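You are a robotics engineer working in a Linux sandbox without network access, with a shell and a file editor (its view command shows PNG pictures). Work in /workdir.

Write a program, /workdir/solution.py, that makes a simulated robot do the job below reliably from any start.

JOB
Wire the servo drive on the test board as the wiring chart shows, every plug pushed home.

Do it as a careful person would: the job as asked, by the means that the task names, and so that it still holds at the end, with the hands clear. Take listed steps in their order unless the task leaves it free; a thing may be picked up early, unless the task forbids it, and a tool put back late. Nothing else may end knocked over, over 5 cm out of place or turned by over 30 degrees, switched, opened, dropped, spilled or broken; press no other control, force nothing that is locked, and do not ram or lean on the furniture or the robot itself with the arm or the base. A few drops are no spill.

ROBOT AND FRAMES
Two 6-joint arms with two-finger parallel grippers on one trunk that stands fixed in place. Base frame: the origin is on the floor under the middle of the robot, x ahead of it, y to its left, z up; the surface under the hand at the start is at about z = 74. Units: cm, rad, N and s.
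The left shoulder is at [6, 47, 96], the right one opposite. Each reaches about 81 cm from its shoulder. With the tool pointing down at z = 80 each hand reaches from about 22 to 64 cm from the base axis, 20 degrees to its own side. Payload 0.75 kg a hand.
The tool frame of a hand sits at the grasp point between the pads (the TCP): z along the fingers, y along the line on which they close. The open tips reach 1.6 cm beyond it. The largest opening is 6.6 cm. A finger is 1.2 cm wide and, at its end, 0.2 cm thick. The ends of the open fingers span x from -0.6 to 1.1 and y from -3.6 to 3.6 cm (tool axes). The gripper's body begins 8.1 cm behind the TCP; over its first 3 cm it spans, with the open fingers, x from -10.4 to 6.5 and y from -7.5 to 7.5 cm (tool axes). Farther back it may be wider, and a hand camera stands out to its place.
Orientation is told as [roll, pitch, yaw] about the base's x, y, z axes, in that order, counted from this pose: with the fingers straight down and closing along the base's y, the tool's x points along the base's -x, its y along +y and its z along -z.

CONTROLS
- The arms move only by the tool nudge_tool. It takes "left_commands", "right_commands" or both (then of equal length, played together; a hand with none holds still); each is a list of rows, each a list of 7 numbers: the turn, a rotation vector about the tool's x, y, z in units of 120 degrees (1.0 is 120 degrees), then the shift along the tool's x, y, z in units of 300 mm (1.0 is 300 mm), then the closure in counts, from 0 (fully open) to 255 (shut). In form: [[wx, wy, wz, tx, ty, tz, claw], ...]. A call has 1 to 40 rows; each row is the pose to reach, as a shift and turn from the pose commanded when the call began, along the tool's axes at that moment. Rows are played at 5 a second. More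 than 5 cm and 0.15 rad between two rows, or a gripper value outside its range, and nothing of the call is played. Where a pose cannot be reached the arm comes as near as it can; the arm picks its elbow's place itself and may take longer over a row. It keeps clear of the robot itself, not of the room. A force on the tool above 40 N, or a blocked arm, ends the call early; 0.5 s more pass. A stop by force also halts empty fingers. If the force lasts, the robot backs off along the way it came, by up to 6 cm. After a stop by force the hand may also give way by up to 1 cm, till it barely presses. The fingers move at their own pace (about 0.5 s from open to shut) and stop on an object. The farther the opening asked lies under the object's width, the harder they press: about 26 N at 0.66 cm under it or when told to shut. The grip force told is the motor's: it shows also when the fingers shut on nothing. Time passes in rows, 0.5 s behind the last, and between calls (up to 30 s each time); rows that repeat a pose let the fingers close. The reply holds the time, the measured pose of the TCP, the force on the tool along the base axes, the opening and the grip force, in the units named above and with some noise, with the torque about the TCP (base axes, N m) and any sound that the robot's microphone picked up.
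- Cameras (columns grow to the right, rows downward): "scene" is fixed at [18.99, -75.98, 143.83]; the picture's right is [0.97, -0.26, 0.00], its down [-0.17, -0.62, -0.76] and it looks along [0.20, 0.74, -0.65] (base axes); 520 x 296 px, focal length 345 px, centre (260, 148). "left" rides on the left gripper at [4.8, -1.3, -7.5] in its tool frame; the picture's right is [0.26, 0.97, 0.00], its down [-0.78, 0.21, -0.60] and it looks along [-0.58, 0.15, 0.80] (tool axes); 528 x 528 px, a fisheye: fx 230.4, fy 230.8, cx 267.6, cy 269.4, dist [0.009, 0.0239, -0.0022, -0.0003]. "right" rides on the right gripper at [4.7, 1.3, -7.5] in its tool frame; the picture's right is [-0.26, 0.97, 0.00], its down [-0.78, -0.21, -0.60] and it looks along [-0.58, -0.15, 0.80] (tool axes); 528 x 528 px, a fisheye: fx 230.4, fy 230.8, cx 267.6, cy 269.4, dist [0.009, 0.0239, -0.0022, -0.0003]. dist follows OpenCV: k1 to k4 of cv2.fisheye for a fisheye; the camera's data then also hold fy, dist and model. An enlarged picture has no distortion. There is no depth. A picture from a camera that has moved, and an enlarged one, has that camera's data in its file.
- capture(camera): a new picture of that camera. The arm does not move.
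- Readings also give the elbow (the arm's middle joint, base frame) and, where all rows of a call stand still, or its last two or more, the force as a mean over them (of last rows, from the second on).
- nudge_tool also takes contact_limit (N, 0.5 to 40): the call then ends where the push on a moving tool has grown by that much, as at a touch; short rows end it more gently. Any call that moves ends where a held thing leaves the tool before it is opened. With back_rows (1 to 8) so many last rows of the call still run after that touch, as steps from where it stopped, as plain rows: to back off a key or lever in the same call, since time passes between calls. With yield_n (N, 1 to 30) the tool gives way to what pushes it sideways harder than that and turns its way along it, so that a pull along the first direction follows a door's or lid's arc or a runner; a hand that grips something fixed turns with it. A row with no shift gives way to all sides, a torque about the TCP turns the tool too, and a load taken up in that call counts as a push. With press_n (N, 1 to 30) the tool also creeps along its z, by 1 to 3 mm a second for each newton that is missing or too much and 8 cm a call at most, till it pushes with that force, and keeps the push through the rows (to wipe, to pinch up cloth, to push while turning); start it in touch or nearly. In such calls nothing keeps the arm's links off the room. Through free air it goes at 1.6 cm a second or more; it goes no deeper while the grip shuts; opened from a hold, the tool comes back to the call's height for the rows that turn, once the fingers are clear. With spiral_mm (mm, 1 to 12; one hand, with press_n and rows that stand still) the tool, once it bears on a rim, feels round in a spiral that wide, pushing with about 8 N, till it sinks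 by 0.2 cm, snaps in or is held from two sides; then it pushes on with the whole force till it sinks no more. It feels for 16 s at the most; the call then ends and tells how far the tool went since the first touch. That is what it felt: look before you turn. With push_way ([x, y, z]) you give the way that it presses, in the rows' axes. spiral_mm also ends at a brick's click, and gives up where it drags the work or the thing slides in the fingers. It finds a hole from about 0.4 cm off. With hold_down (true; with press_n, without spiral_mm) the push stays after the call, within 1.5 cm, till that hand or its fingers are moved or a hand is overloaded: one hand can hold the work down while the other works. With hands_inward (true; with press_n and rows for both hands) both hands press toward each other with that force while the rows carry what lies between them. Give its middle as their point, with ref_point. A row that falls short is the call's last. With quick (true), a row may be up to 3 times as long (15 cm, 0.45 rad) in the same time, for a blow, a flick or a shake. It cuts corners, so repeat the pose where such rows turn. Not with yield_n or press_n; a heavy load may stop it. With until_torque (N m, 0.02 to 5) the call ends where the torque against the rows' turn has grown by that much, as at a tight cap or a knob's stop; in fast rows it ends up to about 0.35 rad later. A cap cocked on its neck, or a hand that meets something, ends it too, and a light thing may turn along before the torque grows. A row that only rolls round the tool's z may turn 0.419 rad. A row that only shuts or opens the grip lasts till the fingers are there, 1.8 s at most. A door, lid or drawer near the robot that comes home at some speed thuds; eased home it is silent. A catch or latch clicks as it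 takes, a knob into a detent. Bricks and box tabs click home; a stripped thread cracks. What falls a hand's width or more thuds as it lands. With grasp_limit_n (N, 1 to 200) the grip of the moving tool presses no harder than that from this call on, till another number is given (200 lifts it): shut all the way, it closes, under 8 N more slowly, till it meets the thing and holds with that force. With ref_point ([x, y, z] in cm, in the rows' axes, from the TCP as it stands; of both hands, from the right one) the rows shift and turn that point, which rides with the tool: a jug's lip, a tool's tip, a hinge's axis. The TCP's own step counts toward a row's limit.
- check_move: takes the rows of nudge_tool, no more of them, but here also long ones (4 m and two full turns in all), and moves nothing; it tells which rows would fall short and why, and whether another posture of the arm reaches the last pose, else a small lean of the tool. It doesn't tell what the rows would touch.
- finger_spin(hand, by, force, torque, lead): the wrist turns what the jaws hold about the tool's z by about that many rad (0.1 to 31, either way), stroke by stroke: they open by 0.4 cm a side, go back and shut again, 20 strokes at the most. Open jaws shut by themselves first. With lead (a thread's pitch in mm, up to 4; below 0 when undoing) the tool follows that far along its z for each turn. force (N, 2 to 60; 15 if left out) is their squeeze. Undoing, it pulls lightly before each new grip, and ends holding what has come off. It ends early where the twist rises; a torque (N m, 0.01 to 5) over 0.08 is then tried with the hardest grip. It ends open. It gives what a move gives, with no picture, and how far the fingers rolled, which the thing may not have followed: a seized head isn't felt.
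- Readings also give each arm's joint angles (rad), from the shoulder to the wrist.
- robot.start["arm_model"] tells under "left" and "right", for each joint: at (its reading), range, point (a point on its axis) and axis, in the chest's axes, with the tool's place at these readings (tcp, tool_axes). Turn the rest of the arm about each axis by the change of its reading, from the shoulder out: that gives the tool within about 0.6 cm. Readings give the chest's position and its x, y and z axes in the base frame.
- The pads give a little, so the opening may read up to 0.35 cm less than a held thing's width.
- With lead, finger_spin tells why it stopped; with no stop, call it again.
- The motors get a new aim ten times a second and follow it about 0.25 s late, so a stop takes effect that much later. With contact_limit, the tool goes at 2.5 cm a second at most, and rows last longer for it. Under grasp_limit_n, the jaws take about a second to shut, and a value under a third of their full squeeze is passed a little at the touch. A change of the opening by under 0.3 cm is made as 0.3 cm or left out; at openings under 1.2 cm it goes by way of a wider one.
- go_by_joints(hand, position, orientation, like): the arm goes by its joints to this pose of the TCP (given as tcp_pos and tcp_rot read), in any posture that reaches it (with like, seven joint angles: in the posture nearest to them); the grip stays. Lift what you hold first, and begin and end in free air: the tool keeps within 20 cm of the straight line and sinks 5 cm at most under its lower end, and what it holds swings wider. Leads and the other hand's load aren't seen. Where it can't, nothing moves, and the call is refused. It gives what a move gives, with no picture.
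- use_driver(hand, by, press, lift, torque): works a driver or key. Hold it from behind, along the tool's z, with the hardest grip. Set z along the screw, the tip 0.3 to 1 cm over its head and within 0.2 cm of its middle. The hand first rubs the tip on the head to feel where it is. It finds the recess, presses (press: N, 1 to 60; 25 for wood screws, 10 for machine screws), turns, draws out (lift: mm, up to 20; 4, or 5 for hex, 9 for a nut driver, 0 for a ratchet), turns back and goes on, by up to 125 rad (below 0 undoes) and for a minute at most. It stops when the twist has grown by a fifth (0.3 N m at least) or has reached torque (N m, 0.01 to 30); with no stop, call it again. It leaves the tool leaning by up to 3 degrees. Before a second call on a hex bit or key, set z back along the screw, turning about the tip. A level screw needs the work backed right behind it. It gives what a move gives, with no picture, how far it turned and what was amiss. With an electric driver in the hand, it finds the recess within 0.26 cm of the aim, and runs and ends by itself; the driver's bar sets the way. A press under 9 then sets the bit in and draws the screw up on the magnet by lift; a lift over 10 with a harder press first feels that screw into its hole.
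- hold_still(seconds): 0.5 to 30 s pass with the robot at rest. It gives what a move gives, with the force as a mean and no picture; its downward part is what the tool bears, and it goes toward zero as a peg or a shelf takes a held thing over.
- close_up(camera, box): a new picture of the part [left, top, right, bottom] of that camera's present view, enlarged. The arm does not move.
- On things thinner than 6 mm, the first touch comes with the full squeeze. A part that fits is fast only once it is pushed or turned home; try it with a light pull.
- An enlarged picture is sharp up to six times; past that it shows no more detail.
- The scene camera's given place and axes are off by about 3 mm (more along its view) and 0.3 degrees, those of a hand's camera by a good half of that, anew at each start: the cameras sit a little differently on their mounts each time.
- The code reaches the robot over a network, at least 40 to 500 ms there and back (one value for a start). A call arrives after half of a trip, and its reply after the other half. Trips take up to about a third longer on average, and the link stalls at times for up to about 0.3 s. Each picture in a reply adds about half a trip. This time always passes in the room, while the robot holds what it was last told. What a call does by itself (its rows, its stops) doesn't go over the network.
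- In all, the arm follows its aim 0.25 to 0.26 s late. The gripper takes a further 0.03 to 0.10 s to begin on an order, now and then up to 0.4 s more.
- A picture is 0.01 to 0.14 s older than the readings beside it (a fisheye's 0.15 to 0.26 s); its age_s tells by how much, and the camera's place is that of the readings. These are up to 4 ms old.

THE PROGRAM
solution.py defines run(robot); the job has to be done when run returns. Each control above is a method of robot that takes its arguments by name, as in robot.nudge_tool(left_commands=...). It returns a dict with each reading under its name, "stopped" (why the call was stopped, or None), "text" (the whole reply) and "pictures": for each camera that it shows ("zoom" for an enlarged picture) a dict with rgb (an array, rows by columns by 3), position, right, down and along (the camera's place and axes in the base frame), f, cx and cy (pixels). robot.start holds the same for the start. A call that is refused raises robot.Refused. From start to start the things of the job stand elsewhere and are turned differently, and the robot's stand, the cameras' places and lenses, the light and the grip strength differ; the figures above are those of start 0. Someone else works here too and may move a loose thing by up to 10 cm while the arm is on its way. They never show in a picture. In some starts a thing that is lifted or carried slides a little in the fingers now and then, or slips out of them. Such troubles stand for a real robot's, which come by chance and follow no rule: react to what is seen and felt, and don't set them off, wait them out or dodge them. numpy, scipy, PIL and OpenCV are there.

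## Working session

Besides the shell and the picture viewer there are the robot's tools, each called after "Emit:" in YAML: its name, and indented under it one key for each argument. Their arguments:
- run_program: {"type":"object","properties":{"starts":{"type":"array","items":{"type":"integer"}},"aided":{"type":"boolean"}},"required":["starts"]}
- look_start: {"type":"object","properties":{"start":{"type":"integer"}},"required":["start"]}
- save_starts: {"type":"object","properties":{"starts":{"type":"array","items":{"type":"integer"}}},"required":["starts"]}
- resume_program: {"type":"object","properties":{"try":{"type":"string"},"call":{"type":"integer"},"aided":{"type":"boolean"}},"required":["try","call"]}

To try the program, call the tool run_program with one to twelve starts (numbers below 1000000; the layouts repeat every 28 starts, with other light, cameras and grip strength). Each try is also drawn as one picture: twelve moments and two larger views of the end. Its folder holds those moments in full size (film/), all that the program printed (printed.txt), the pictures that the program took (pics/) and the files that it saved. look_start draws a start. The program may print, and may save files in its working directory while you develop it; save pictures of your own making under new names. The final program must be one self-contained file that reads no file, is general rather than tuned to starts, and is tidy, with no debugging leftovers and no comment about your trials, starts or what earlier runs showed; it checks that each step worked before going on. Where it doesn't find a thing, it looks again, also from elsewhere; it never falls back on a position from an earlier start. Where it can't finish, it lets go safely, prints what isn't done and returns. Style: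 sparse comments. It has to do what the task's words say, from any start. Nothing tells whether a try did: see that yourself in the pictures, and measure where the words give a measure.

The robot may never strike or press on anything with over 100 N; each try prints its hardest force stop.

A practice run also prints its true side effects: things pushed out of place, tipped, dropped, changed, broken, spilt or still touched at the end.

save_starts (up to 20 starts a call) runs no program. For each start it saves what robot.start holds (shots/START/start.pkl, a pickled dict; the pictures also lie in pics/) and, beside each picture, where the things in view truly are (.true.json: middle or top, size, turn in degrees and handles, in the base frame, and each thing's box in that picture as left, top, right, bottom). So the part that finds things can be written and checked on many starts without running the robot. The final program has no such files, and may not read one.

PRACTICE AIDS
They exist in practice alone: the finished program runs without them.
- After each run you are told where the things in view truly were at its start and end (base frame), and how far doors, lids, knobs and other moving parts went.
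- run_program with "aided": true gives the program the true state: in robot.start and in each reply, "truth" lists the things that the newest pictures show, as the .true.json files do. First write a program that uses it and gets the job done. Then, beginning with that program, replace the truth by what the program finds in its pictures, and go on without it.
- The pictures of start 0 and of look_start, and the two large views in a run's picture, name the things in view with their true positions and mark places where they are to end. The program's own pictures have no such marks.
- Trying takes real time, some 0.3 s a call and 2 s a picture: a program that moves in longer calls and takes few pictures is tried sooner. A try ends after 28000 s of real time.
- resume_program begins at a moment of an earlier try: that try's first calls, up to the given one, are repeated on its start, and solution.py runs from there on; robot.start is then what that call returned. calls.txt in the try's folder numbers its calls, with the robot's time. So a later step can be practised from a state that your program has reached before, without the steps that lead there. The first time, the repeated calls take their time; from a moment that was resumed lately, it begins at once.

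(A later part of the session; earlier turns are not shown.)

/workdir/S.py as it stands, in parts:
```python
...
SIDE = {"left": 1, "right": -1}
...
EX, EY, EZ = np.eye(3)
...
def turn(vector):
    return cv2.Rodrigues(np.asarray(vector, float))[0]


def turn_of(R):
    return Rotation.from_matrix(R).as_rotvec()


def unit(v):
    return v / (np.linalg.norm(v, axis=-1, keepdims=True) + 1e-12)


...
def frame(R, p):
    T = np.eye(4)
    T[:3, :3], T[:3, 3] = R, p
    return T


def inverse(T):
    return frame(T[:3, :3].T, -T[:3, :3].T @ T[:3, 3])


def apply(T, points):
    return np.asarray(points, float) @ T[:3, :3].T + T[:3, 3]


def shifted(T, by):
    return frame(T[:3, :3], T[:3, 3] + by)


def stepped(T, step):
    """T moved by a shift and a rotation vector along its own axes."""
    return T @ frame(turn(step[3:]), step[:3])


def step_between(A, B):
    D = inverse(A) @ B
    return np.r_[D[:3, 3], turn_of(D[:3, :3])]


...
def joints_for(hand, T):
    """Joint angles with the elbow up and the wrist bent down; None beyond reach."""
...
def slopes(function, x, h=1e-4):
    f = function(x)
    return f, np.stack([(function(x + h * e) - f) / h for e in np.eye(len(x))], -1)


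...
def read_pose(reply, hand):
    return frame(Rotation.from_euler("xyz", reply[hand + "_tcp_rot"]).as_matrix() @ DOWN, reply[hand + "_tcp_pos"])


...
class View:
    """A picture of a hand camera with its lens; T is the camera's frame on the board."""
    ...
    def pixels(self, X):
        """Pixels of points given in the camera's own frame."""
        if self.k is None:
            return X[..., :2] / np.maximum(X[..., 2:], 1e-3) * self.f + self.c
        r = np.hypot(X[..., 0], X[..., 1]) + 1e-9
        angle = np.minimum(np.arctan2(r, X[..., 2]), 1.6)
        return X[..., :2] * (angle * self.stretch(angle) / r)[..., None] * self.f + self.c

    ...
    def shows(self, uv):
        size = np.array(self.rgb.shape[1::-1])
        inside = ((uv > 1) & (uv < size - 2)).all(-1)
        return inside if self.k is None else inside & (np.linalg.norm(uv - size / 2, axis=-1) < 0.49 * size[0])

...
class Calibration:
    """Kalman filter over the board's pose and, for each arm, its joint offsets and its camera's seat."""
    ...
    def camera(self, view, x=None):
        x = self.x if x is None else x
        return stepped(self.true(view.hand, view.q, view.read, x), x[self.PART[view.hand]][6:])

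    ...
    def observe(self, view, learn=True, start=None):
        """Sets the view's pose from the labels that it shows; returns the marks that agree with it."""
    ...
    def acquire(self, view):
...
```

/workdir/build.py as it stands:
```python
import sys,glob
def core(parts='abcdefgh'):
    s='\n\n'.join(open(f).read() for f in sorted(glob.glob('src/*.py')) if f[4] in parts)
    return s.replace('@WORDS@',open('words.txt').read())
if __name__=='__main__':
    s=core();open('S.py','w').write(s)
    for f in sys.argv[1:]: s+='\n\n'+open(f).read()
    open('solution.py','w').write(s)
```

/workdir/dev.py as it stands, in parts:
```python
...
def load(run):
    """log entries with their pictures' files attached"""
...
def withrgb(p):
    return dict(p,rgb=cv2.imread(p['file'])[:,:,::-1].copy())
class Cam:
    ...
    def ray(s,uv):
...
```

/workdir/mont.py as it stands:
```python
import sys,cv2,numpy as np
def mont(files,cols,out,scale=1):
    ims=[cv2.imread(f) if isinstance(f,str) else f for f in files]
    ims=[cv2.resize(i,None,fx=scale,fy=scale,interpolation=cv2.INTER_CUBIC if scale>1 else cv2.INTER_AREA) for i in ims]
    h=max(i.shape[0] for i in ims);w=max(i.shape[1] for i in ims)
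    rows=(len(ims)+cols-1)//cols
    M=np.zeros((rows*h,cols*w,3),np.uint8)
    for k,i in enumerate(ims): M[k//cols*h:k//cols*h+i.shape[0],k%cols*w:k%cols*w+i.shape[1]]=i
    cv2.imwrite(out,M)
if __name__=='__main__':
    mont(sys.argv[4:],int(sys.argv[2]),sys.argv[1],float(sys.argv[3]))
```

View /workdir/v/a.png

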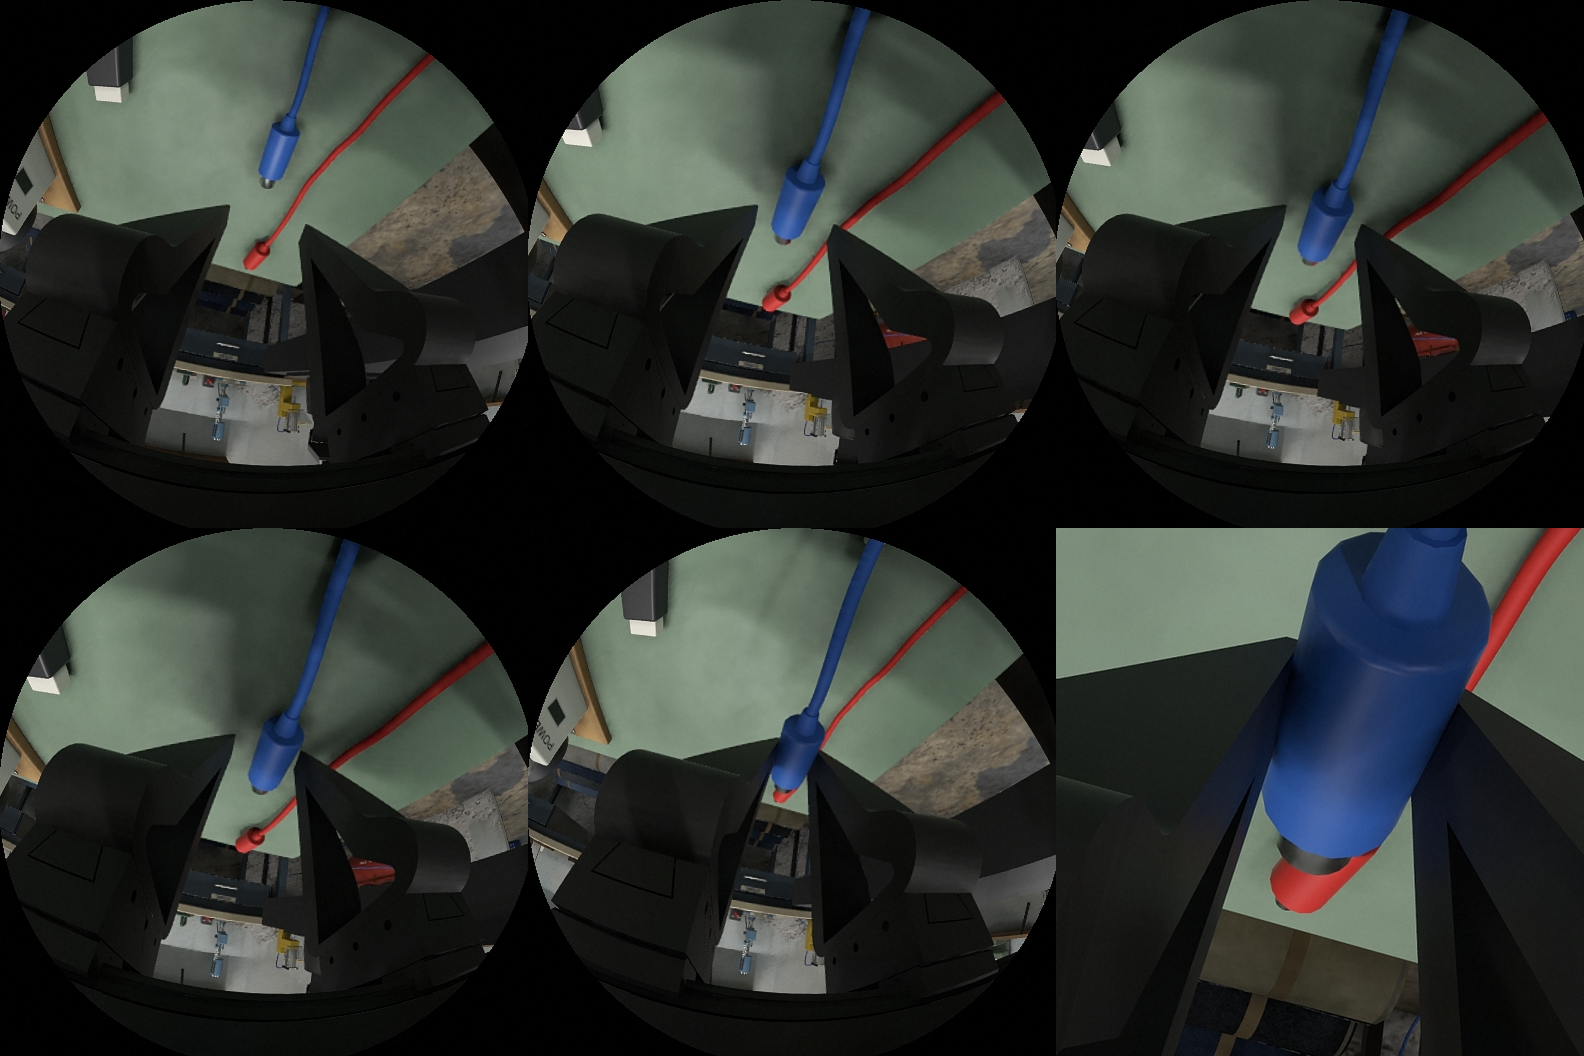

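```bash
cd /workdir && P=runs/008_start0/pics; python3 - <<'E'
import cv2,numpy as np
from mont import mont
P='runs/008_start0/pics/'
ims=[]
for n in ['044_left','030_left','032_left','035_left','037_left','039_left','042_left','060_right','046_right','049_right','051_right','053_right']:
    im=cv2.imread(P+n+'.png');im=(255*(im/255.)**0.55).astype(np.uint8)
    ims.append(im[150:400,140:400])
mont(ims,4,'v/a.png',1.5)
E
```

```text
(no output)
```

View /workdir/v/a.png

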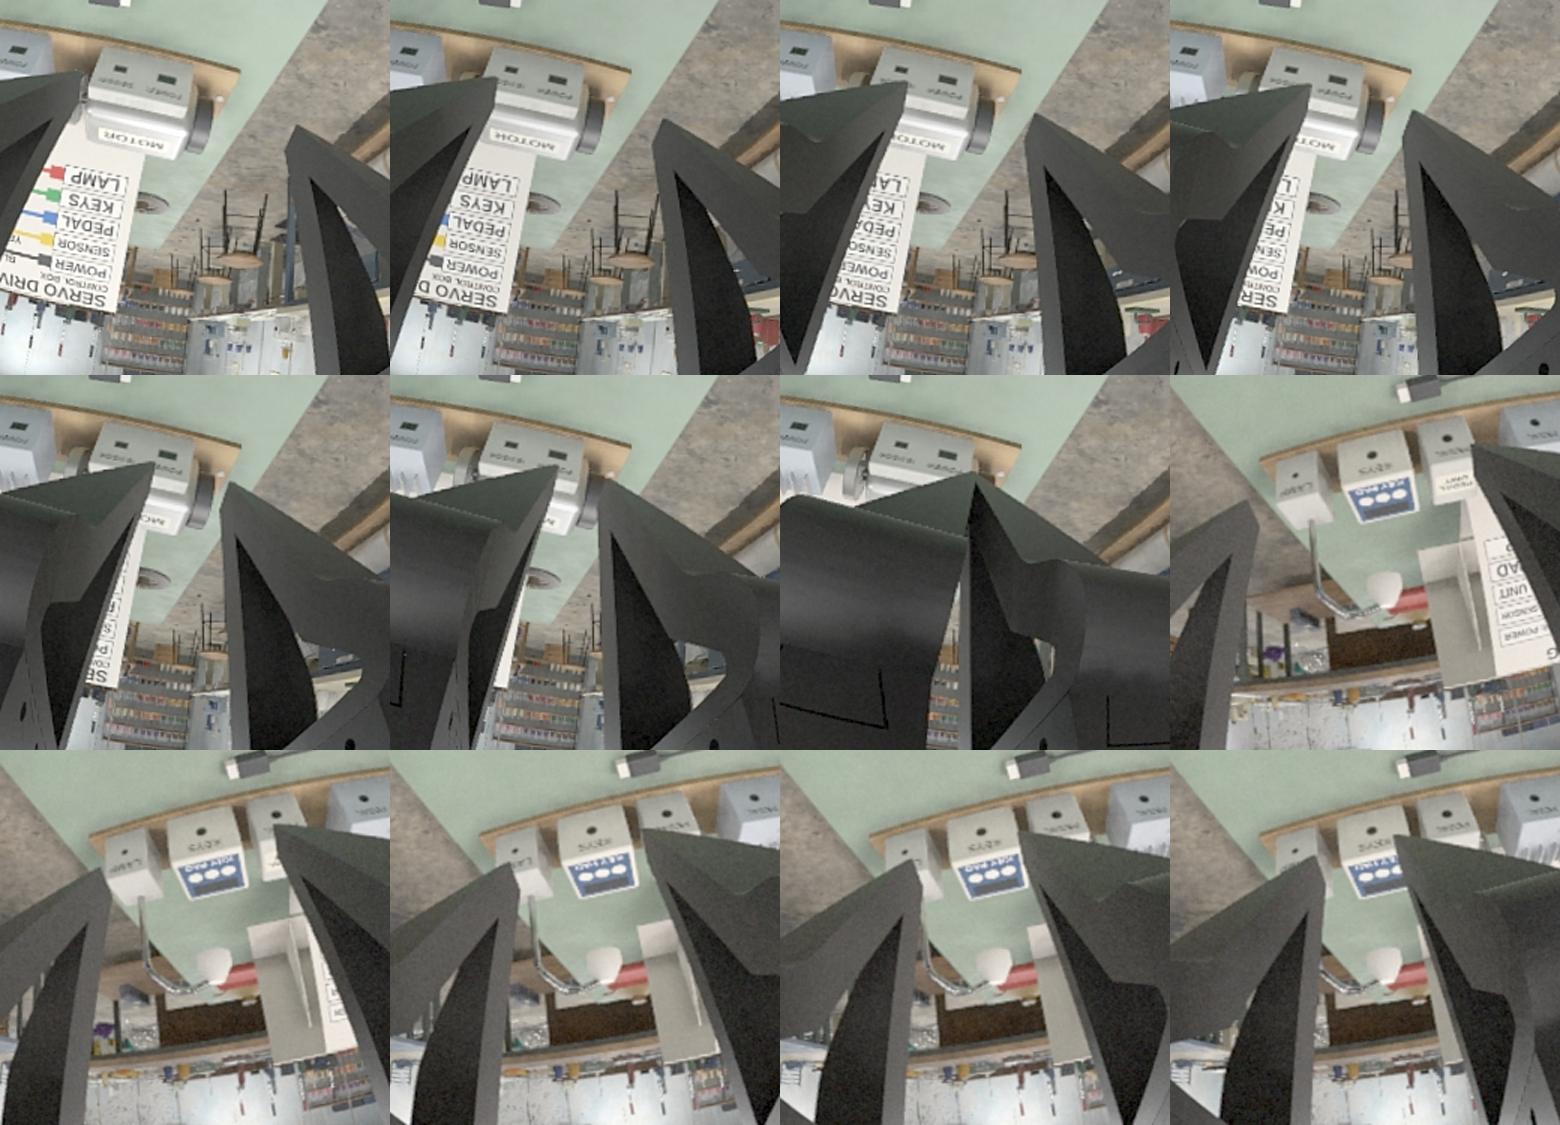

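```bash
cd /workdir && python3 - <<'E'
from dev import *
import S
log=load('runs/009_start0')
for n,kw,e in log[-8:]:
    print(n,list(kw)[:3],[k for k in e if k not in('text',)][:0])
tr=[e for n,kw,e in log if 'truth' in e][-1]['truth']
for t in tr: print(t)
# finger tip corner
p=[e['pictures']['left'] for n,kw,e in log if n=='capture' and 'left' in e['pictures']][0]
last=[e for n,kw,e in log if n=='nudge_tool'][0]
T=S.read_pose(last,'left');C=Cam(p)
for w,a,b in ((6.61,(194.7,196.7),(338,232.7)),(5.02,(210,201.3),(323.3,229.3)),(3.8,(225.3,204.7),(310,225.3)),(3.0,(234.7,206.7),(302,223.3)),(2.2,(242.7,208),(294,221.3))):
    o=S.apply(S.inverse(T),C.p);ra=C.ray(np.array(a)-.5)@T[:3,:3];rb=C.ray(np.array(b)-.5)@T[:3,:3]
    # same x,z for both, y apart by w+0.2
    A=np.c_[-ra,rb];s=np.linalg.lstsq(A,np.array([0,w+0.1,0]),rcond=None)[0]
    print(w,o,o+s[0]*ra,o+s[1]*rb)
E
```

```text
nudge_tool ['left_commands'] []
nudge_tool ['left_commands'] []
capture ['camera'] []
nudge_tool ['left_commands'] []
capture ['camera'] []
nudge_tool ['left_commands'] []
capture ['camera'] []
close_up ['camera', 'box'] []
{'name': 'black lead', 'centre': [46.7, -7.6, 74.3], 'corners': [[47.7, -24.6, 74.7], [45.7, 9.3, 74.7], [45.7, 9.3, 74.7], [47.7, -24.6, 74.7]], 'top_z': 74.7}
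{'name': 'black plug', 'centre': [45.5, 11.6, 74.7], 'size': [2.2, 1.5, 5.0], 'yaw': 3.0, 'tilt': 90, 'foot_top_z': [74.0, 75.5]}
{'name': 'black plug', 'centre': [47.8, -26.9, 74.7], 'size': [2.2, 1.5, 5.0], 'yaw': -177.0, 'tilt': 90, 'foot_top_z': [74.0, 75.5]}
{'name': 'yellow lead', 'centre': [39.9, -17.6, 74.3], 'corners': [[40.0, -34.6, 74.7], [39.6, -0.6, 74.7], [39.6, -0.6, 74.7], [40.0, -34.6, 74.7]], 'top_z': 74.7}
{'name': 'yellow plug', 'centre': [39.5, 1.7, 74.7], 'size': [1.6, 1.4, 5.0], 'yaw': 1.0, 'tilt': 90, 'foot_top_z': [74.0, 75.4]}
{'name': 'yellow plug', 'centre': [40.0, -36.9, 74.7], 'size': [1.6, 1.4, 5.0], 'yaw': -179.0, 'tilt': 90, 'foot_top_z': [74.0, 75.4]}
{'name': 'blue lead', 'centre': [35.2, -4.2, 76.6], 'corners': [[35.6, 12.2, 80.5], [35.6, 12.2, 80.5], [32.0, -20.5, 74.8], [32.0, -20.5, 74.8]], 'top_z': 80.5}
{'name': 'blue plug', 'centre': [35.3, 14.5, 80.4], 'size': [1.6, 1.6, 5.1], 'yaw': 8.0, 'tilt': 89, 'foot_top_z': [79.5, 81.4]}
{'name': 'blue plug', 'centre': [31.2, -22.7, 74.8], 'size': [1.6, 1.6, 5.1], 'yaw': 159.0, 'tilt': 90, 'foot_top_z': [74.0, 75.6]}
{'name': 'green lead', 'centre': [33.9, -15.6, 74.4], 'corners': [[35.3, 1.6, 74.8], [35.3, 1.6, 74.8], [32.2, -32.8, 74.8], [32.2, -32.8, 74.8]], 'top_z': 74.8}
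{'name': 'green plug', 'centre': [35.5, 3.9, 74.8], 'size': [1.6, 1.6, 5.1], 'yaw': -5.0, 'tilt': 90, 'foot_top_z': [73.9, 75.7]}
{'name': 'green plug', 'centre': [32.0, -35.1, 74.8], 'size': [1.6, 1.6, 5.1], 'yaw': 175.0, 'tilt': 90, 'foot_top_z': [73.9, 75.7]}
{'name': 'red lead', 'centre': [30.6, 0.2, 74.3], 'corners': [[32.2, 23.9, 74.8], [32.2, 23.9, 74.8], [28.6, -23.6, 74.8], [28.6, -23.6, 74.8]], 'top_z': 74.8}
{'name': 'red plug', 'centre': [32.4, 26.3, 74.8], 'size': [1.6, 1.6, 5.1], 'yaw': -4.0, 'tilt': 90, 'foot_top_z': [73.9, 75.7]}
{'name': 'red plug', 'centre': [28.5, -25.9, 74.8], 'size': [1.6, 1.6, 5.1], 'yaw': 177.0, 'tilt': 90, 'foot_top_z': [73.9, 75.7]}
{'name': 'wiring chart', 'centre': [75.0, -1.7, 87.3], 'size': [42.0, 19.3, 26.5], 'yaw': -89.0, 'tilt': 0, 'foot_top_z': [74.0, 100.5]}
6.61 [ 4.848 -1.38  -7.457] [ 1.085 -3.665  1.941] [1.024 3.045 1.916]
5.02 [ 4.848 -1.38  -7.457] [ 1.106 -2.916  1.708] [1.076 2.204 1.695]
3.8 [ 4.848 -1.38  -7.457] [ 0.989 -2.266  1.967] [0.982 1.634 1.964]
3.0 [ 4.848 -1.38  -7.457] [ 0.977 -1.846  1.998] [0.963 1.254 1.992]
2.2 [ 4.848 -1.38  -7.457] [ 1.098 -1.488  1.754] [1.063 0.811 1.74 ]
```

```bash
cd /workdir && cat >> dev.py <<'E'
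def views(run,cal=None,learn=True):
    """replays the calibration over a log; yields (index, view, entry of last move)"""
    import S
    log=load(run);cal=cal or S.Calibration();last=None;out=[];got=False
    for i,(n,kw,e) in enumerate(log):
        if 'left_tcp_pos' in e: last=e
        if n in('capture','close_up') and kw['camera']!='scene':
            h=kw['camera'];p=list(e['pictures'].values())[0]
            q=S.joints_for(h,S.read_pose(last,h));v=S.View(withrgb(p),h,q);v.file=p['file'];v.tool=S.read_pose(last,h);v.truth=e.get('truth');v.last=last
            if n=='capture':
                if not got: got=cal.acquire(v);v.n=99
                else: v.n=len(cal.observe(v,learn))
            else: v.T=out[-1].T if np.allclose(out[-1].read,v.read,atol=0.02) else cal.camera(v);v.n=-1
            out.append(v)
    return cal,out
E
python3 - <<'E'
from dev import *
import S
cal,V=views('runs/009_start0')
print(cal.x[:4]);print(cal.x[4:16]);print(np.sqrt(np.diag(cal.P))[4:16]);print(cal.x[16:]);print(np.sqrt(np.diag(cal.P))[16:])
print([(v.file[-12:-4],v.n) for v in V])
v=V[0];C=S.stepped(S.inverse(v.tool)@v.read,cal.x[10:16]);print(C[:3,3])
pickle.dump((cal,V),open('r9.pkl','wb'))
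E
```

```text
[51.993 -7.068 78.228 -0.017]
[ 0.019 -0.006  0.009 -0.011 -0.042  0.003  0.37   0.429 -0.006  0.004 -0.002 -0.002]
[0.002 0.003 0.004 0.003 0.003 0.005 0.066 0.124 0.07  0.002 0.003 0.003]
[-0.017 -0.007  0.002  0.019  0.045  0.027  0.026  0.073  0.699  0.003 -0.001 -0.   ]
[0.002 0.003 0.002 0.002 0.001 0.005 0.072 0.103 0.064 0.002 0.003 0.003]
[('005_left', 99), ('008_left', 24), ('010_left', 5), ('013_left', 7), ('015_left', 21), ('18_right', 9), ('20_right', 27), ('23_right', 4), ('25_right', 6), ('28_right', 23), ('30_right', 5), ('031_zoom', -1), ('34_right', 3), ('035_zoom', -1), ('37_right', 6), ('039_zoom', -1), ('41_right', 0), ('043_zoom', -1), ('45_right', 9), ('046_zoom', -1), ('49_right', 0), ('050_zoom', -1), ('53_right', 4), ('054_zoom', -1), ('57_right', 0), ('058_zoom', -1), ('61_right', 8), ('062_zoom', -1), ('65_right', 0), ('066_zoom', -1), ('070_left', 0), ('073_left', 0), ('083_left', 0), ('085_left', 0), ('088_left', 0), ('089_zoom', -1)]
[ 4.613 -0.936 -7.717]
```

```bash
cd /workdir && python3 - <<'E'
import cv2,numpy as np
from mont import mont
ims=[]
for f in ['runs/009_start0/pics/013_left.png','runs/009_start0/pics/025_right.png','shots/3/pics/000_left.png','shots/5/pics/000_right.png']:
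    im=cv2.imread(f);im=(255*(im/255.)**0.6).astype(np.uint8)
    c=cv2.resize(im[170:300,150:390],None,fx=3.3,fy=3.3,interpolation=cv2.INTER_CUBIC);ims.append(c)
mont(ims,2,'v/a.png',1)
E
```

```text
(no output)
```

View /workdir/v/a.png

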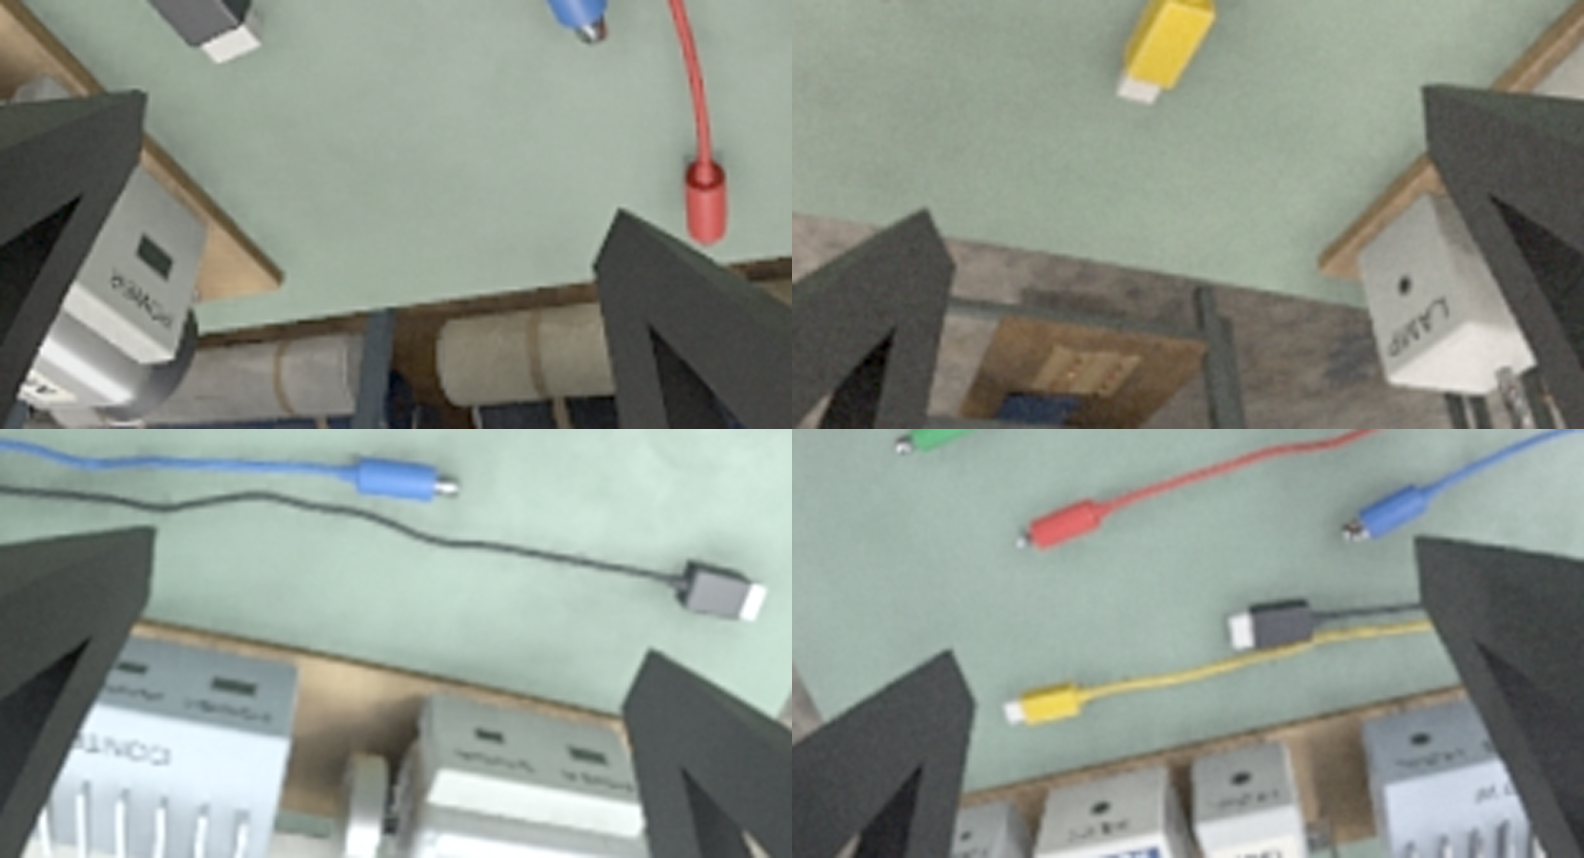

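```bash
cd /workdir && cat > src/c_outline.py <<'E'
# ---------------------------------------------------------------- outlines

def hull_points(view, T, corners, count):
    """Points spread along the outline of a convex solid at T (camera frame), and their outward normals in pixels."""
    uv = view.pixels(apply(T, corners))
    ring = cv2.convexHull(uv.astype(np.float32), returnPoints=False)[:, 0]
    return edge_points(view, T, corners[np.r_[ring, ring[0]]], count)


def edge_points(view, T, chain, count):
    uv = view.pixels(apply(T, chain))
    run = np.r_[0, np.cumsum(np.linalg.norm(np.diff(uv, axis=0), axis=1))]
    at = (np.arange(count) + 0.5) / count * run[-1]
    points = np.stack([np.interp(at, run, column) for column in chain.T], -1)
    normals = unit(np.diff(uv, axis=0))[np.searchsorted(run, at) - 1] @ [[0, -1], [1, 0]]
    return points, normals * np.sign(((view.pixels(apply(T, points)) - uv.mean(0)) * normals).sum())


def find_edges(image, uv, normals, reach, blur):
    """Along each normal: how far out the image falls most steeply, and by how much."""
    step = max(0.5, blur / 2)
    n, pad = int(reach / step) + 1, 6
    t = np.arange(-n - pad, n + pad + 1) * step
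    profile = cv2.remap(image, (uv[:, None] + t[:, None] * normals[:, None]).astype(np.float32), None,
                        cv2.INTER_LINEAR, borderMode=cv2.BORDER_REPLICATE)
    s = np.arange(-pad, pad + 1) * step / blur
    kernel = -s * np.exp(-0.5 * s * s)
    fall = cv2.filter2D(profile, -1, (2 * kernel / np.abs(kernel).sum())[None])[:, pad - 1:1 - pad]
    k = 1 + np.argmax(fall[:, 1:-1] * np.exp(-0.4 * (t[pad:-pad] / reach) ** 2), axis=1)
    a, b, c = (fall[np.arange(len(k)), k + d] for d in (-1, 0, 1))
    fine = np.clip(0.5 * (a - c) / np.minimum(a - 2 * b + c, -1e-6), -1, 1)
    return t[k + pad - 1] + fine * step, np.where((b >= a) & (b >= c), b, 0)


def fit_outline(edges_of, spread, reaches):
    """Parameters (zero at the outset) that lay a model's edges on those of the pictures, and the share that agree.

    edges_of(x) lists, for each group of edges: view, image, x -> frame in the camera, points, normals.
    """
    x, prior = np.zeros(len(spread)), np.diag(1 / np.square(spread))
    for reach in reaches:
        H, g, agree = prior.copy(), prior @ x, []
        for view, image, place, points, normals in edges_of(x):
            uv, J = slopes(lambda y: view.pixels(apply(place(y), points)), x)
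            cm = view.f[0] / np.linalg.norm(apply(place(x), points), axis=1).mean()
            width = max(reach * cm, 1.5)
            off, fall = find_edges(image, uv, normals, width, max(0.9, 0.15 * width))
            J = np.einsum("ni,nik->nk", normals, J)
            w = np.clip((fall - 0.12) / 0.25, 0, 1) * view.shows(uv)
            agree.append((w * (np.abs(off) < max(0.07 * cm, 0.9)))[view.shows(uv)])
            w = w / (1 + (off / (0.35 * width)) ** 2) ** 2 / (0.35 * width) ** 2
            H, g = H + J.T @ (J * w[:, None]), g - J.T @ (w * off)
        x = x - np.linalg.solve(H, g)
    agree = np.concatenate(agree)
    return x, agree.sum() / max(len(agree), 20)
E
python3 build.py && cat > f1.py <<'E'
from dev import *
from S import *
import S
out=[]
def dark(rgb):
    g=rgb.astype(np.float32).mean(2);return (-np.log(g+15)).astype(np.float32)
chain=np.array([[1.75,4.6,-1.2],[1.1,3.35,1.6],[-0.4,3.3,1.6]])
V=[]
for s in range(32):
    st=pickle.load(open(f'shots/{s}/start.pkl','rb'))
    for h in SIDE:
        v=View(st['pictures'][h],h,None);v.C=inverse(read_pose(st,h))@v.read;v.im=dark(v.rgb);V.append(v)
def fit(v,chain):
    place=lambda x:inverse(shifted(v.C,x))
    def E(x): return [(v,v.im,place,*edge_points(v,place(x),chain*[1,s,1],24)) for s in (1,-1)]
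    return fit_outline(E,[0.5]*3,(0.8,0.6,0.4,0.3,0.2,0.12,0.08,0.08)),E
if __name__=='__main__':
  from scipy.optimize import least_squares
  for it in range(6):
    R=[fit(v,chain) for v in V];X=np.array([r[0][0] for r in R]);print(np.median(X[::2],0),np.median(X[1::2],0),X.std(0),np.sort([r[0][1] for r in R])[[0,1,2,5,30]])
    obs=[]
    for v,((x,q),E) in zip(V,R):
        for s,(view,im,place,P,N) in zip((1,-1),E(x)):
            uv=v.pixels(apply(place(x),P));off,fall=find_edges(im,uv,N,4 if it<2 else 2,1)
            seg=(P[:,2]>chain[1,2]-1e-6)&(P[:,0]<chain[1,0]);k=fall>0.3
            obs.append((v,x,s,(uv+off[:,None]*N)[k],seg[k]))
    def res(p):
        c=chain.copy();c[0,:2]=p[:2];c[1]=p[2:5];c[2]=[chain[2,0],p[5],p[4]];r=[]
        for v,x,s,uv,seg in obs:
            a=v.pixels(apply(inverse(shifted(v.C,x-X.mean(0))),c*[1,s,1]))
            for m,(i,j) in ((~seg,(0,1)),(seg,(1,2))):
                d=unit(a[j]-a[i]);r.append((uv[m]-a[i])@[d[1],-d[0]])
        return np.r_[np.concatenate(r),(p[4]-1.6)*300]
    p=least_squares(res,[*chain[0,:2],*chain[1],chain[2,1]],loss='soft_l1',f_scale=0.5).x
    chain[0,:2]=p[:2];chain[1]=p[2:5];chain[2,1:]=p[5],p[4];print(chain.ravel(),np.median(np.abs(res(p))))
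  ims=[]
  for v,((x,q),E) in list(zip(V,R))[:4]:
    im=cv2.resize(v.rgb[170:300,150:390,::-1],None,fx=3.3,fy=3.3,interpolation=cv2.INTER_CUBIC)
    for view,_,place,P,N in E(x):
        for u in (v.pixels(apply(place(x),P))+.5-[150,170])*3.3: cv2.circle(im,tuple(int(a) for a in u),1,(0,0,255),-1)
    ims.append(im)
  mont(ims,2,'v/a.png')
E
python3 f1.py
```

```text
[ 0.18   0.14  -0.076] [ 0.158 -0.013 -0.041] [0.165 0.137 0.183] [0.5   0.521 0.521 0.583 0.687]
[ 1.462  5.009 -1.2    1.015  3.277  1.602 -0.4    3.384  1.602] 0.43904643479157657
[ 0.034  0.127 -0.078] [-0.002 -0.014  0.016] [0.168 0.139 0.182] [0.614 0.615 0.636 0.665 0.771]
[ 1.48   4.894 -1.2    1.02   3.276  1.601 -0.4    3.39   1.601] 0.38526830565085224
[ 0.03   0.127 -0.083] [-0.005 -0.02   0.023] [0.167 0.141 0.18 ] [0.579 0.633 0.667 0.7   0.788]
[ 1.482  4.893 -1.2    1.018  3.283  1.602 -0.4    3.371  1.602] 0.3775784717753996
[ 0.023  0.126 -0.075] [-0.011 -0.02   0.027] [0.168 0.14  0.185] [0.642 0.646 0.654 0.69  0.787]
[ 1.485  4.88  -1.2    1.013  3.296  1.602 -0.4    3.365  1.602] 0.37811212921116866
[ 0.023  0.124 -0.076] [-0.006 -0.014  0.008] [0.169 0.139 0.189] [0.625 0.636 0.656 0.696 0.792]
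[ 1.483  4.893 -1.2    1.012  3.302  1.602 -0.4    3.35   1.602] 0.39197531196782337
[ 0.024  0.128 -0.073] [-0.007 -0.017  0.004] [0.168 0.139 0.186] [0.583 0.646 0.667 0.681 0.792]
[ 1.483  4.888 -1.2    1.016  3.288  1.602 -0.4    3.358  1.602] 0.3921299707948663
```

View /workdir/v/a.png

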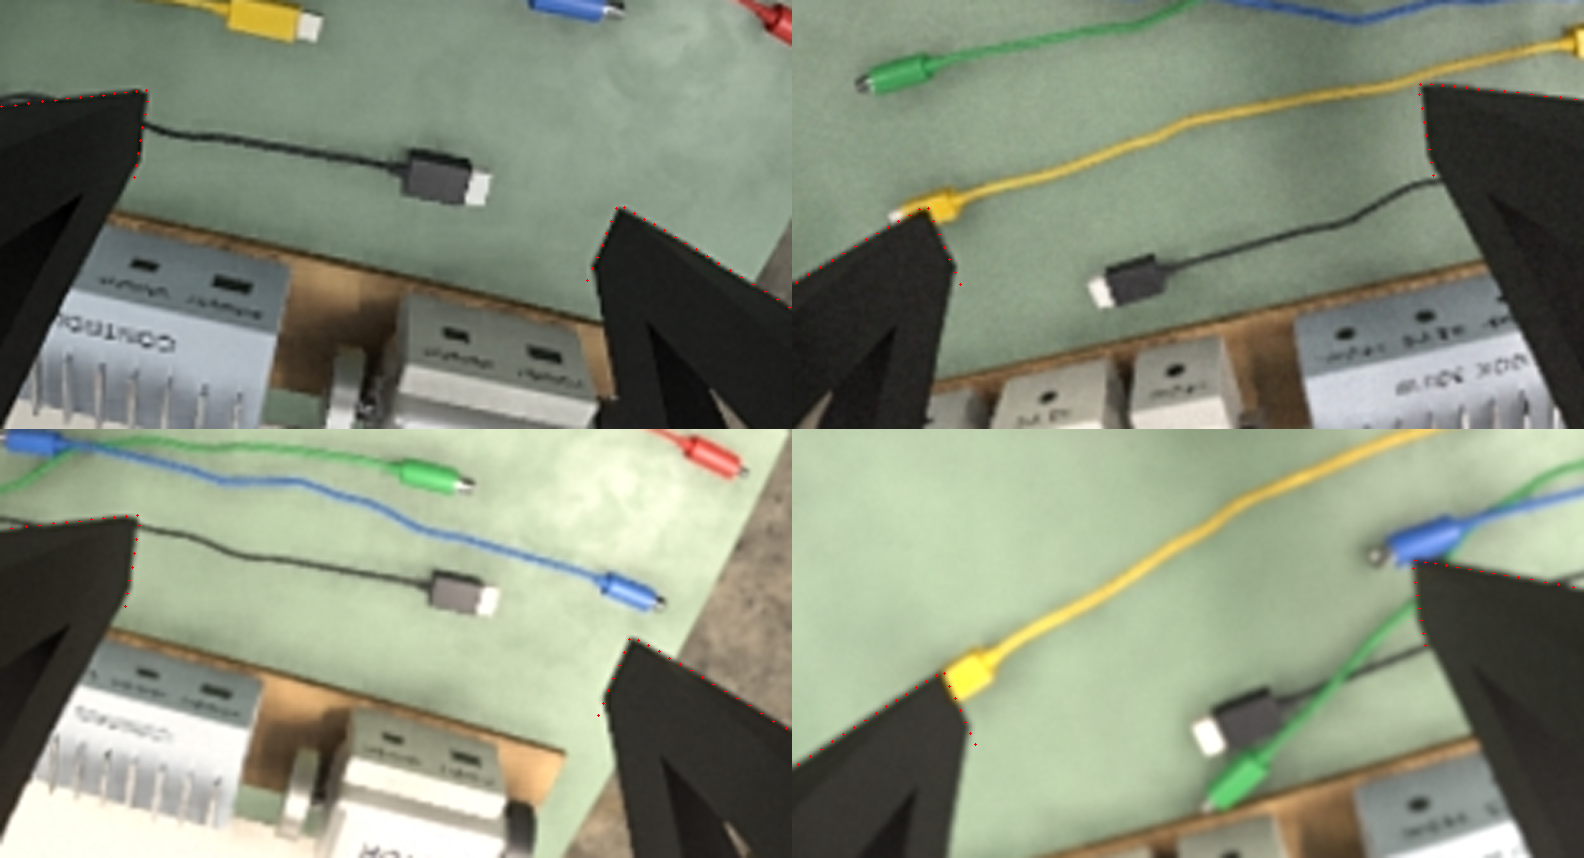

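```bash
cd /workdir && python3 - <<'E'
from f1 import *
chain=np.array([[1.483,4.888,-1.2],[1.016,3.29,1.6],[-0.4,3.355,1.6]])
R=[fit(v,chain)[0][0] for v in V]
for k in range(8): print(V[k].hand,V[k].C[:3,3],R[k],V[k].C[:3,3]+R[k],turn_of(V[k%2].C[:3,:3].T@V[k].C[:3,:3]),V[k].f,V[k].c)
G=np.array([v.C[:3,3] for v in V]);R=np.array(R)
for h in (0,1): print(G[h::2].mean(0),G[h::2].std(0),(G+R)[h::2].mean(0),(G+R)[h::2].std(0))
E
```

```text
left [ 4.819 -1.35  -7.473] [-0.059  0.289 -0.202] [ 4.761 -1.061 -7.676] [0. 0. 0.] [230.4 230.8] [267.1 268.9]
right [ 4.835  1.307 -7.555] [-0.337 -0.139  0.315] [ 4.498  1.168 -7.24 ] [0. 0. 0.] [230.4 230.8] [267.1 268.9]
left [ 4.83  -1.327 -7.511] [-0.269  0.275  0.262] [ 4.561 -1.052 -7.249] [ 0.     0.001 -0.003] [230.4 230.8] [267.1 268.9]
right [ 4.848  1.259 -7.552] [0.346 0.011 0.103] [ 5.194  1.27  -7.449] [ 0.001  0.001 -0.003] [230.4 230.8] [267.1 268.9]
left [ 4.808 -1.32  -7.522] [ 0.243  0.134 -0.151] [ 5.05  -1.186 -7.674] [-0.001  0.002 -0.   ] [230.4 230.8] [267.1 268.9]
right [ 4.833  1.272 -7.529] [-0.123  0.018  0.062] [ 4.71   1.29  -7.467] [-0.001  0.001  0.   ] [230.4 230.8] [267.1 268.9]
left [ 4.793 -1.337 -7.499] [-0.165  0.007  0.306] [ 4.628 -1.33  -7.193] [-0.001 -0.001 -0.001] [230.4 230.8] [267.1 268.9]
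right [ 4.878  1.252 -7.528] [0.018 0.062 0.083] [ 4.895  1.314 -7.445] [-0.002  0.001 -0.001] [230.4 230.8] [267.1 268.9]
[ 4.799 -1.34  -7.503] [0.016 0.016 0.02 ] [ 4.837 -1.214 -7.539] [0.168 0.114 0.178]
[ 4.842  1.273 -7.543] [0.014 0.013 0.014] [ 4.838  1.242 -7.52 ] [0.165 0.115 0.193]
```

```bash
cd /workdir && sed -i 's/^chain=np.array.*/chain=np.array([[1.33,4.36,-0.3],[1.016,3.29,1.6],[0.1,3.33,1.6]])/' f1.py && python3 f1.py | tail -2 && cat > f2.py <<'E'
from dev import *
from S import *
cal,V=pickle.load(open('r9.pkl','rb'))
def colourness(rgb,name):
    r,g,b=np.moveaxis(rgb.astype(np.float32),-1,0);s=r+g+b+20
    if name=='red': return np.clip(((r-np.maximum(g,b))/s+0.05)/0.45,0,1)
    if name=='yellow': return np.clip(((np.minimum(r,g)-b)/s-0.02)/0.26,0,1)
    if name=='green': return np.clip(((g-np.maximum(r,b))/s-0.06)/0.2,0,1)
    if name=='blue': return np.clip(((b-np.maximum(r,g))/s+0.05)/0.3,0,1)
    if name=='black': return np.clip((130-g)/70,0,1)*np.clip((0.075-(g-(r+b)/2)/s)/0.07,0,1)
def solid(kind,x0,x1,w,h):
    if kind=='box': ring=np.array([[1,1],[1,-1],[-1,-1],[-1,1]])*[w/2,h/2]
    else: a=np.arange(24)*np.pi/12;ring=np.c_[np.cos(a),np.sin(a)]*w/2
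    return np.array([[x,*p] for x in (x0,x1) for p in ring])
Z=[v for v in V if v.n==-1]
log=load('runs/009_start0');N=[kw for n,kw,e in log if n=='note']
ims=[]
for k,col in enumerate(['black','yellow','blue','green','red']):
    vs=Z[2*k:2*k+2];n=N[2*k];P,yaw=n['P'],n['yaw'];kind='box' if k<2 else 'round'
    w,h={'black':(2.2,1.5),'yellow':(1.6,1.4)}.get(col,(1.6,1.6))
    T0=frame(turn(EZ*yaw),P)
    for v in vs: v.im=colourness(v.rgb,col)
    def place(v):
        def f(x):
            T=inverse(v.T)@stepped(T0,[x[0],x[1],x[2],0,0,x[3]])
            if v is vs[1]: T=shifted(T,[x[7],x[8],0])
            return T@np.diag([1+x[4],1+x[5],1+x[6],1])
        return f
    C=solid(kind,-1.6,1.6,w,h)
    def E(x): return [(v,v.im,place(v),*hull_points(v,place(v)(x),C,80)) for v in vs]
    x,q=fit_outline(E,[0.5,0.5,0.2,0.1,0.2,0.1,0.1,0.02,0.02],(0.6,0.4,0.3,0.2,0.12,0.08,0.05,0.05))
    print(col,x,round(q,2),np.array([3.2,w,h])*(1+x[4:7]),P[2]+x[2])
    for v,_,pl,Pn,_ in E(x):
        im=v.rgb[:,:,::-1].copy()
        for u in v.pixels(apply(pl(x),Pn)): cv2.circle(im,tuple(int(round(a)) for a in u),1,(255,0,255),-1)
        T=pl(x)@np.diag([*(1/(1+x[4:7])),1]);L=1.6*(1+x[4])
        tw={'black':(1.8,0.85),'yellow':(1.2,0.65),'red':(0.55,0)}.get(col,(0.95,0))
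        for u in v.pixels(apply(T,hull_points(v,T,solid(kind,L,L+0.9,*tw),40)[0])): cv2.circle(im,tuple(int(round(a)) for a in u),1,(0,0,255),-1)
        for u in v.pixels(apply(T,hull_points(v,T,solid('round',-L-1,-L,0.7,0),40)[0])): cv2.circle(im,tuple(int(round(a)) for a in u),1,(255,255,0),-1)
        ims.append(im)
mont(ims,4,'v/a.png',0.75)
E
python3 f2.py
```

```text
[ 0.012  0.124 -0.06 ] [-0.022 -0.004  0.018] [0.17  0.138 0.192] [0.606 0.621 0.632 0.695 0.849]
[ 1.276  4.56  -0.3    0.994  3.335  1.602  0.1    3.29   1.602] 0.39742709539571824
black [ 0.35  -0.408 -0.102 -0.014  0.099 -0.087 -0.053  0.011  0.026] 0.33 [3.517 2.008 1.421] -3.6203818376351005
yellow [ 0.33  -0.638 -0.088 -0.024  0.001 -0.057 -0.058  0.001  0.003] 0.39 [3.204 1.508 1.318] -3.606344073828087
blue [ 0.298 -0.421  0.017 -0.031 -0.028 -0.005  0.01   0.012  0.011] 0.53 [3.11  1.592 1.616] -3.4018647797507184
green [ 0.261 -0.709 -0.049 -0.02  -0.015  0.007  0.019 -0.009 -0.012] 0.71 [3.152 1.61  1.63 ] -3.4677362504210314
red [ 0.13  -0.501  0.009 -0.062 -0.021 -0.008 -0.013 -0.005 -0.008] 0.27 [3.133 1.587 1.579] -3.409788939958424
```

View /workdir/v/a.png

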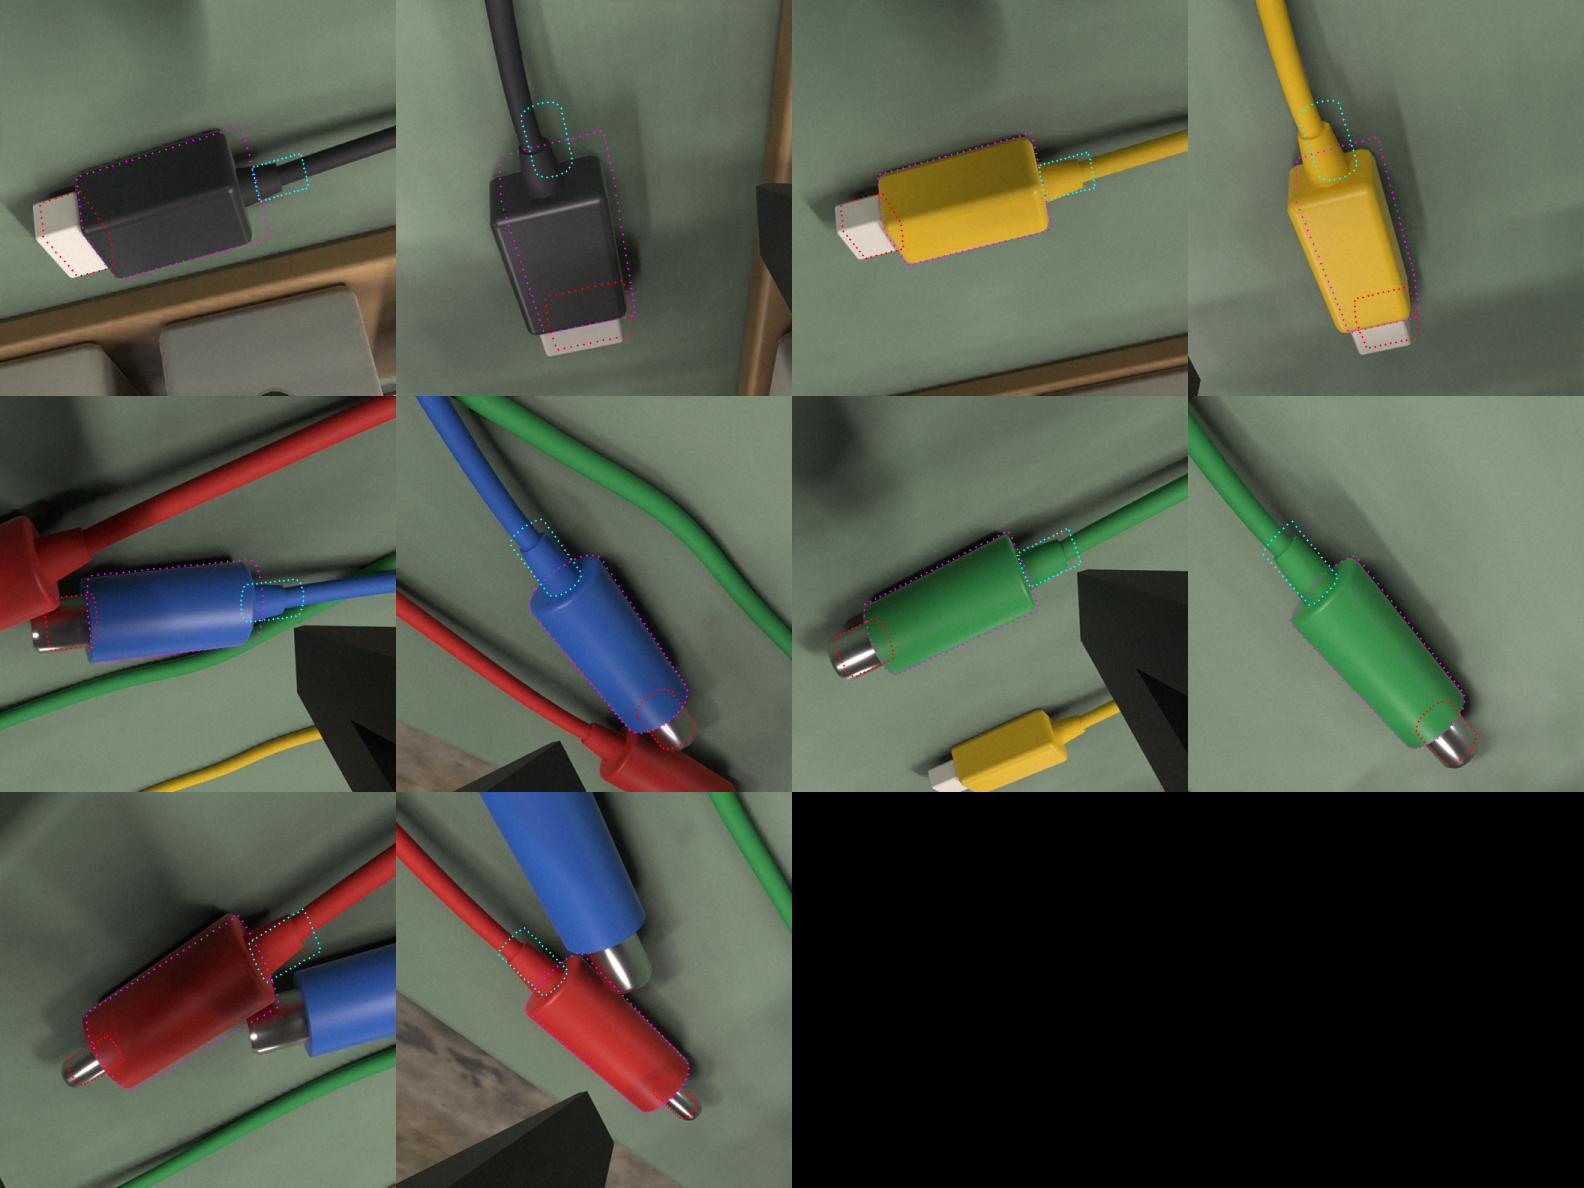

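```bash
cd /workdir && python3 - <<'E'
s=open('f2.py').read()
s=s.replace("T0=frame(turn(EZ*yaw),P)","T0=stepped(frame(turn(EZ*yaw),P),[0.25,-0.5,0,0,0,0])\n    for v in vs: print(step_between(v.T,cal.camera(v)));v.T=cal.camera(v)")
s=s.replace("(0.6,0.4,0.3,0.2,0.12,0.08,0.05,0.05)","(0.6,0.6,0.4,0.4,0.3,0.3,0.2,0.2,0.12,0.12,0.08,0.08,0.05,0.05)").replace("[0.5,0.5,0.2,0.1,0.2,0.1,0.1,0.02,0.02]","[0.5,0.5,0.2,0.1,0.05,0.03,0.03,0.2,0.2]")
open('f2.py','w').write(s)
E
python3 f2.py
```

```text
[ 0.043  0.038  0.054  0.     0.001 -0.001]
[-0.026  0.004  0.028  0.001  0.001  0.   ]
black [ 0.242 -0.055 -0.007 -0.009 -0.045 -0.022 -0.038 -0.087  0.02 ] 0.55 [3.055 2.152 1.443] -3.5258331704844816
[-0.032  0.036 -0.007  0.    -0.    -0.   ]
[ 0.026  0.024  0.011  0.001  0.001 -0.   ]
yellow [ 0.19  -0.036 -0.141 -0.027 -0.027 -0.005 -0.074 -0.246  0.073] 0.63 [3.114 1.592 1.296] -3.659288902091514
[-0.006  0.004 -0.018 -0.    -0.    -0.   ]
[ 0.031  0.    -0.009  0.001  0.    -0.   ]
blue [ 0.035  0.079  0.016 -0.031 -0.027 -0.002  0.002  0.052  0.013] 0.51 [3.114 1.597 1.604] -3.4021320720024524
[-0.026  0.035  0.003 -0.    -0.001  0.   ]
[ 0.029  0.002 -0.005  0.001  0.    -0.   ]
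green [ 0.095 -0.216 -0.024 -0.02  -0.01   0.013  0.015 -0.031 -0.101] 0.74 [3.167 1.62  1.624] -3.442071988609122
[-0.025  0.    -0.015 -0.    -0.001  0.   ]
[0. 0. 0. 0. 0. 0.]
red [-0.071 -0.103  0.003 -0.025 -0.01  -0.024 -0.025  0.003 -0.068] 0.59 [3.169 1.562 1.56 ] -3.4152691596774014
```

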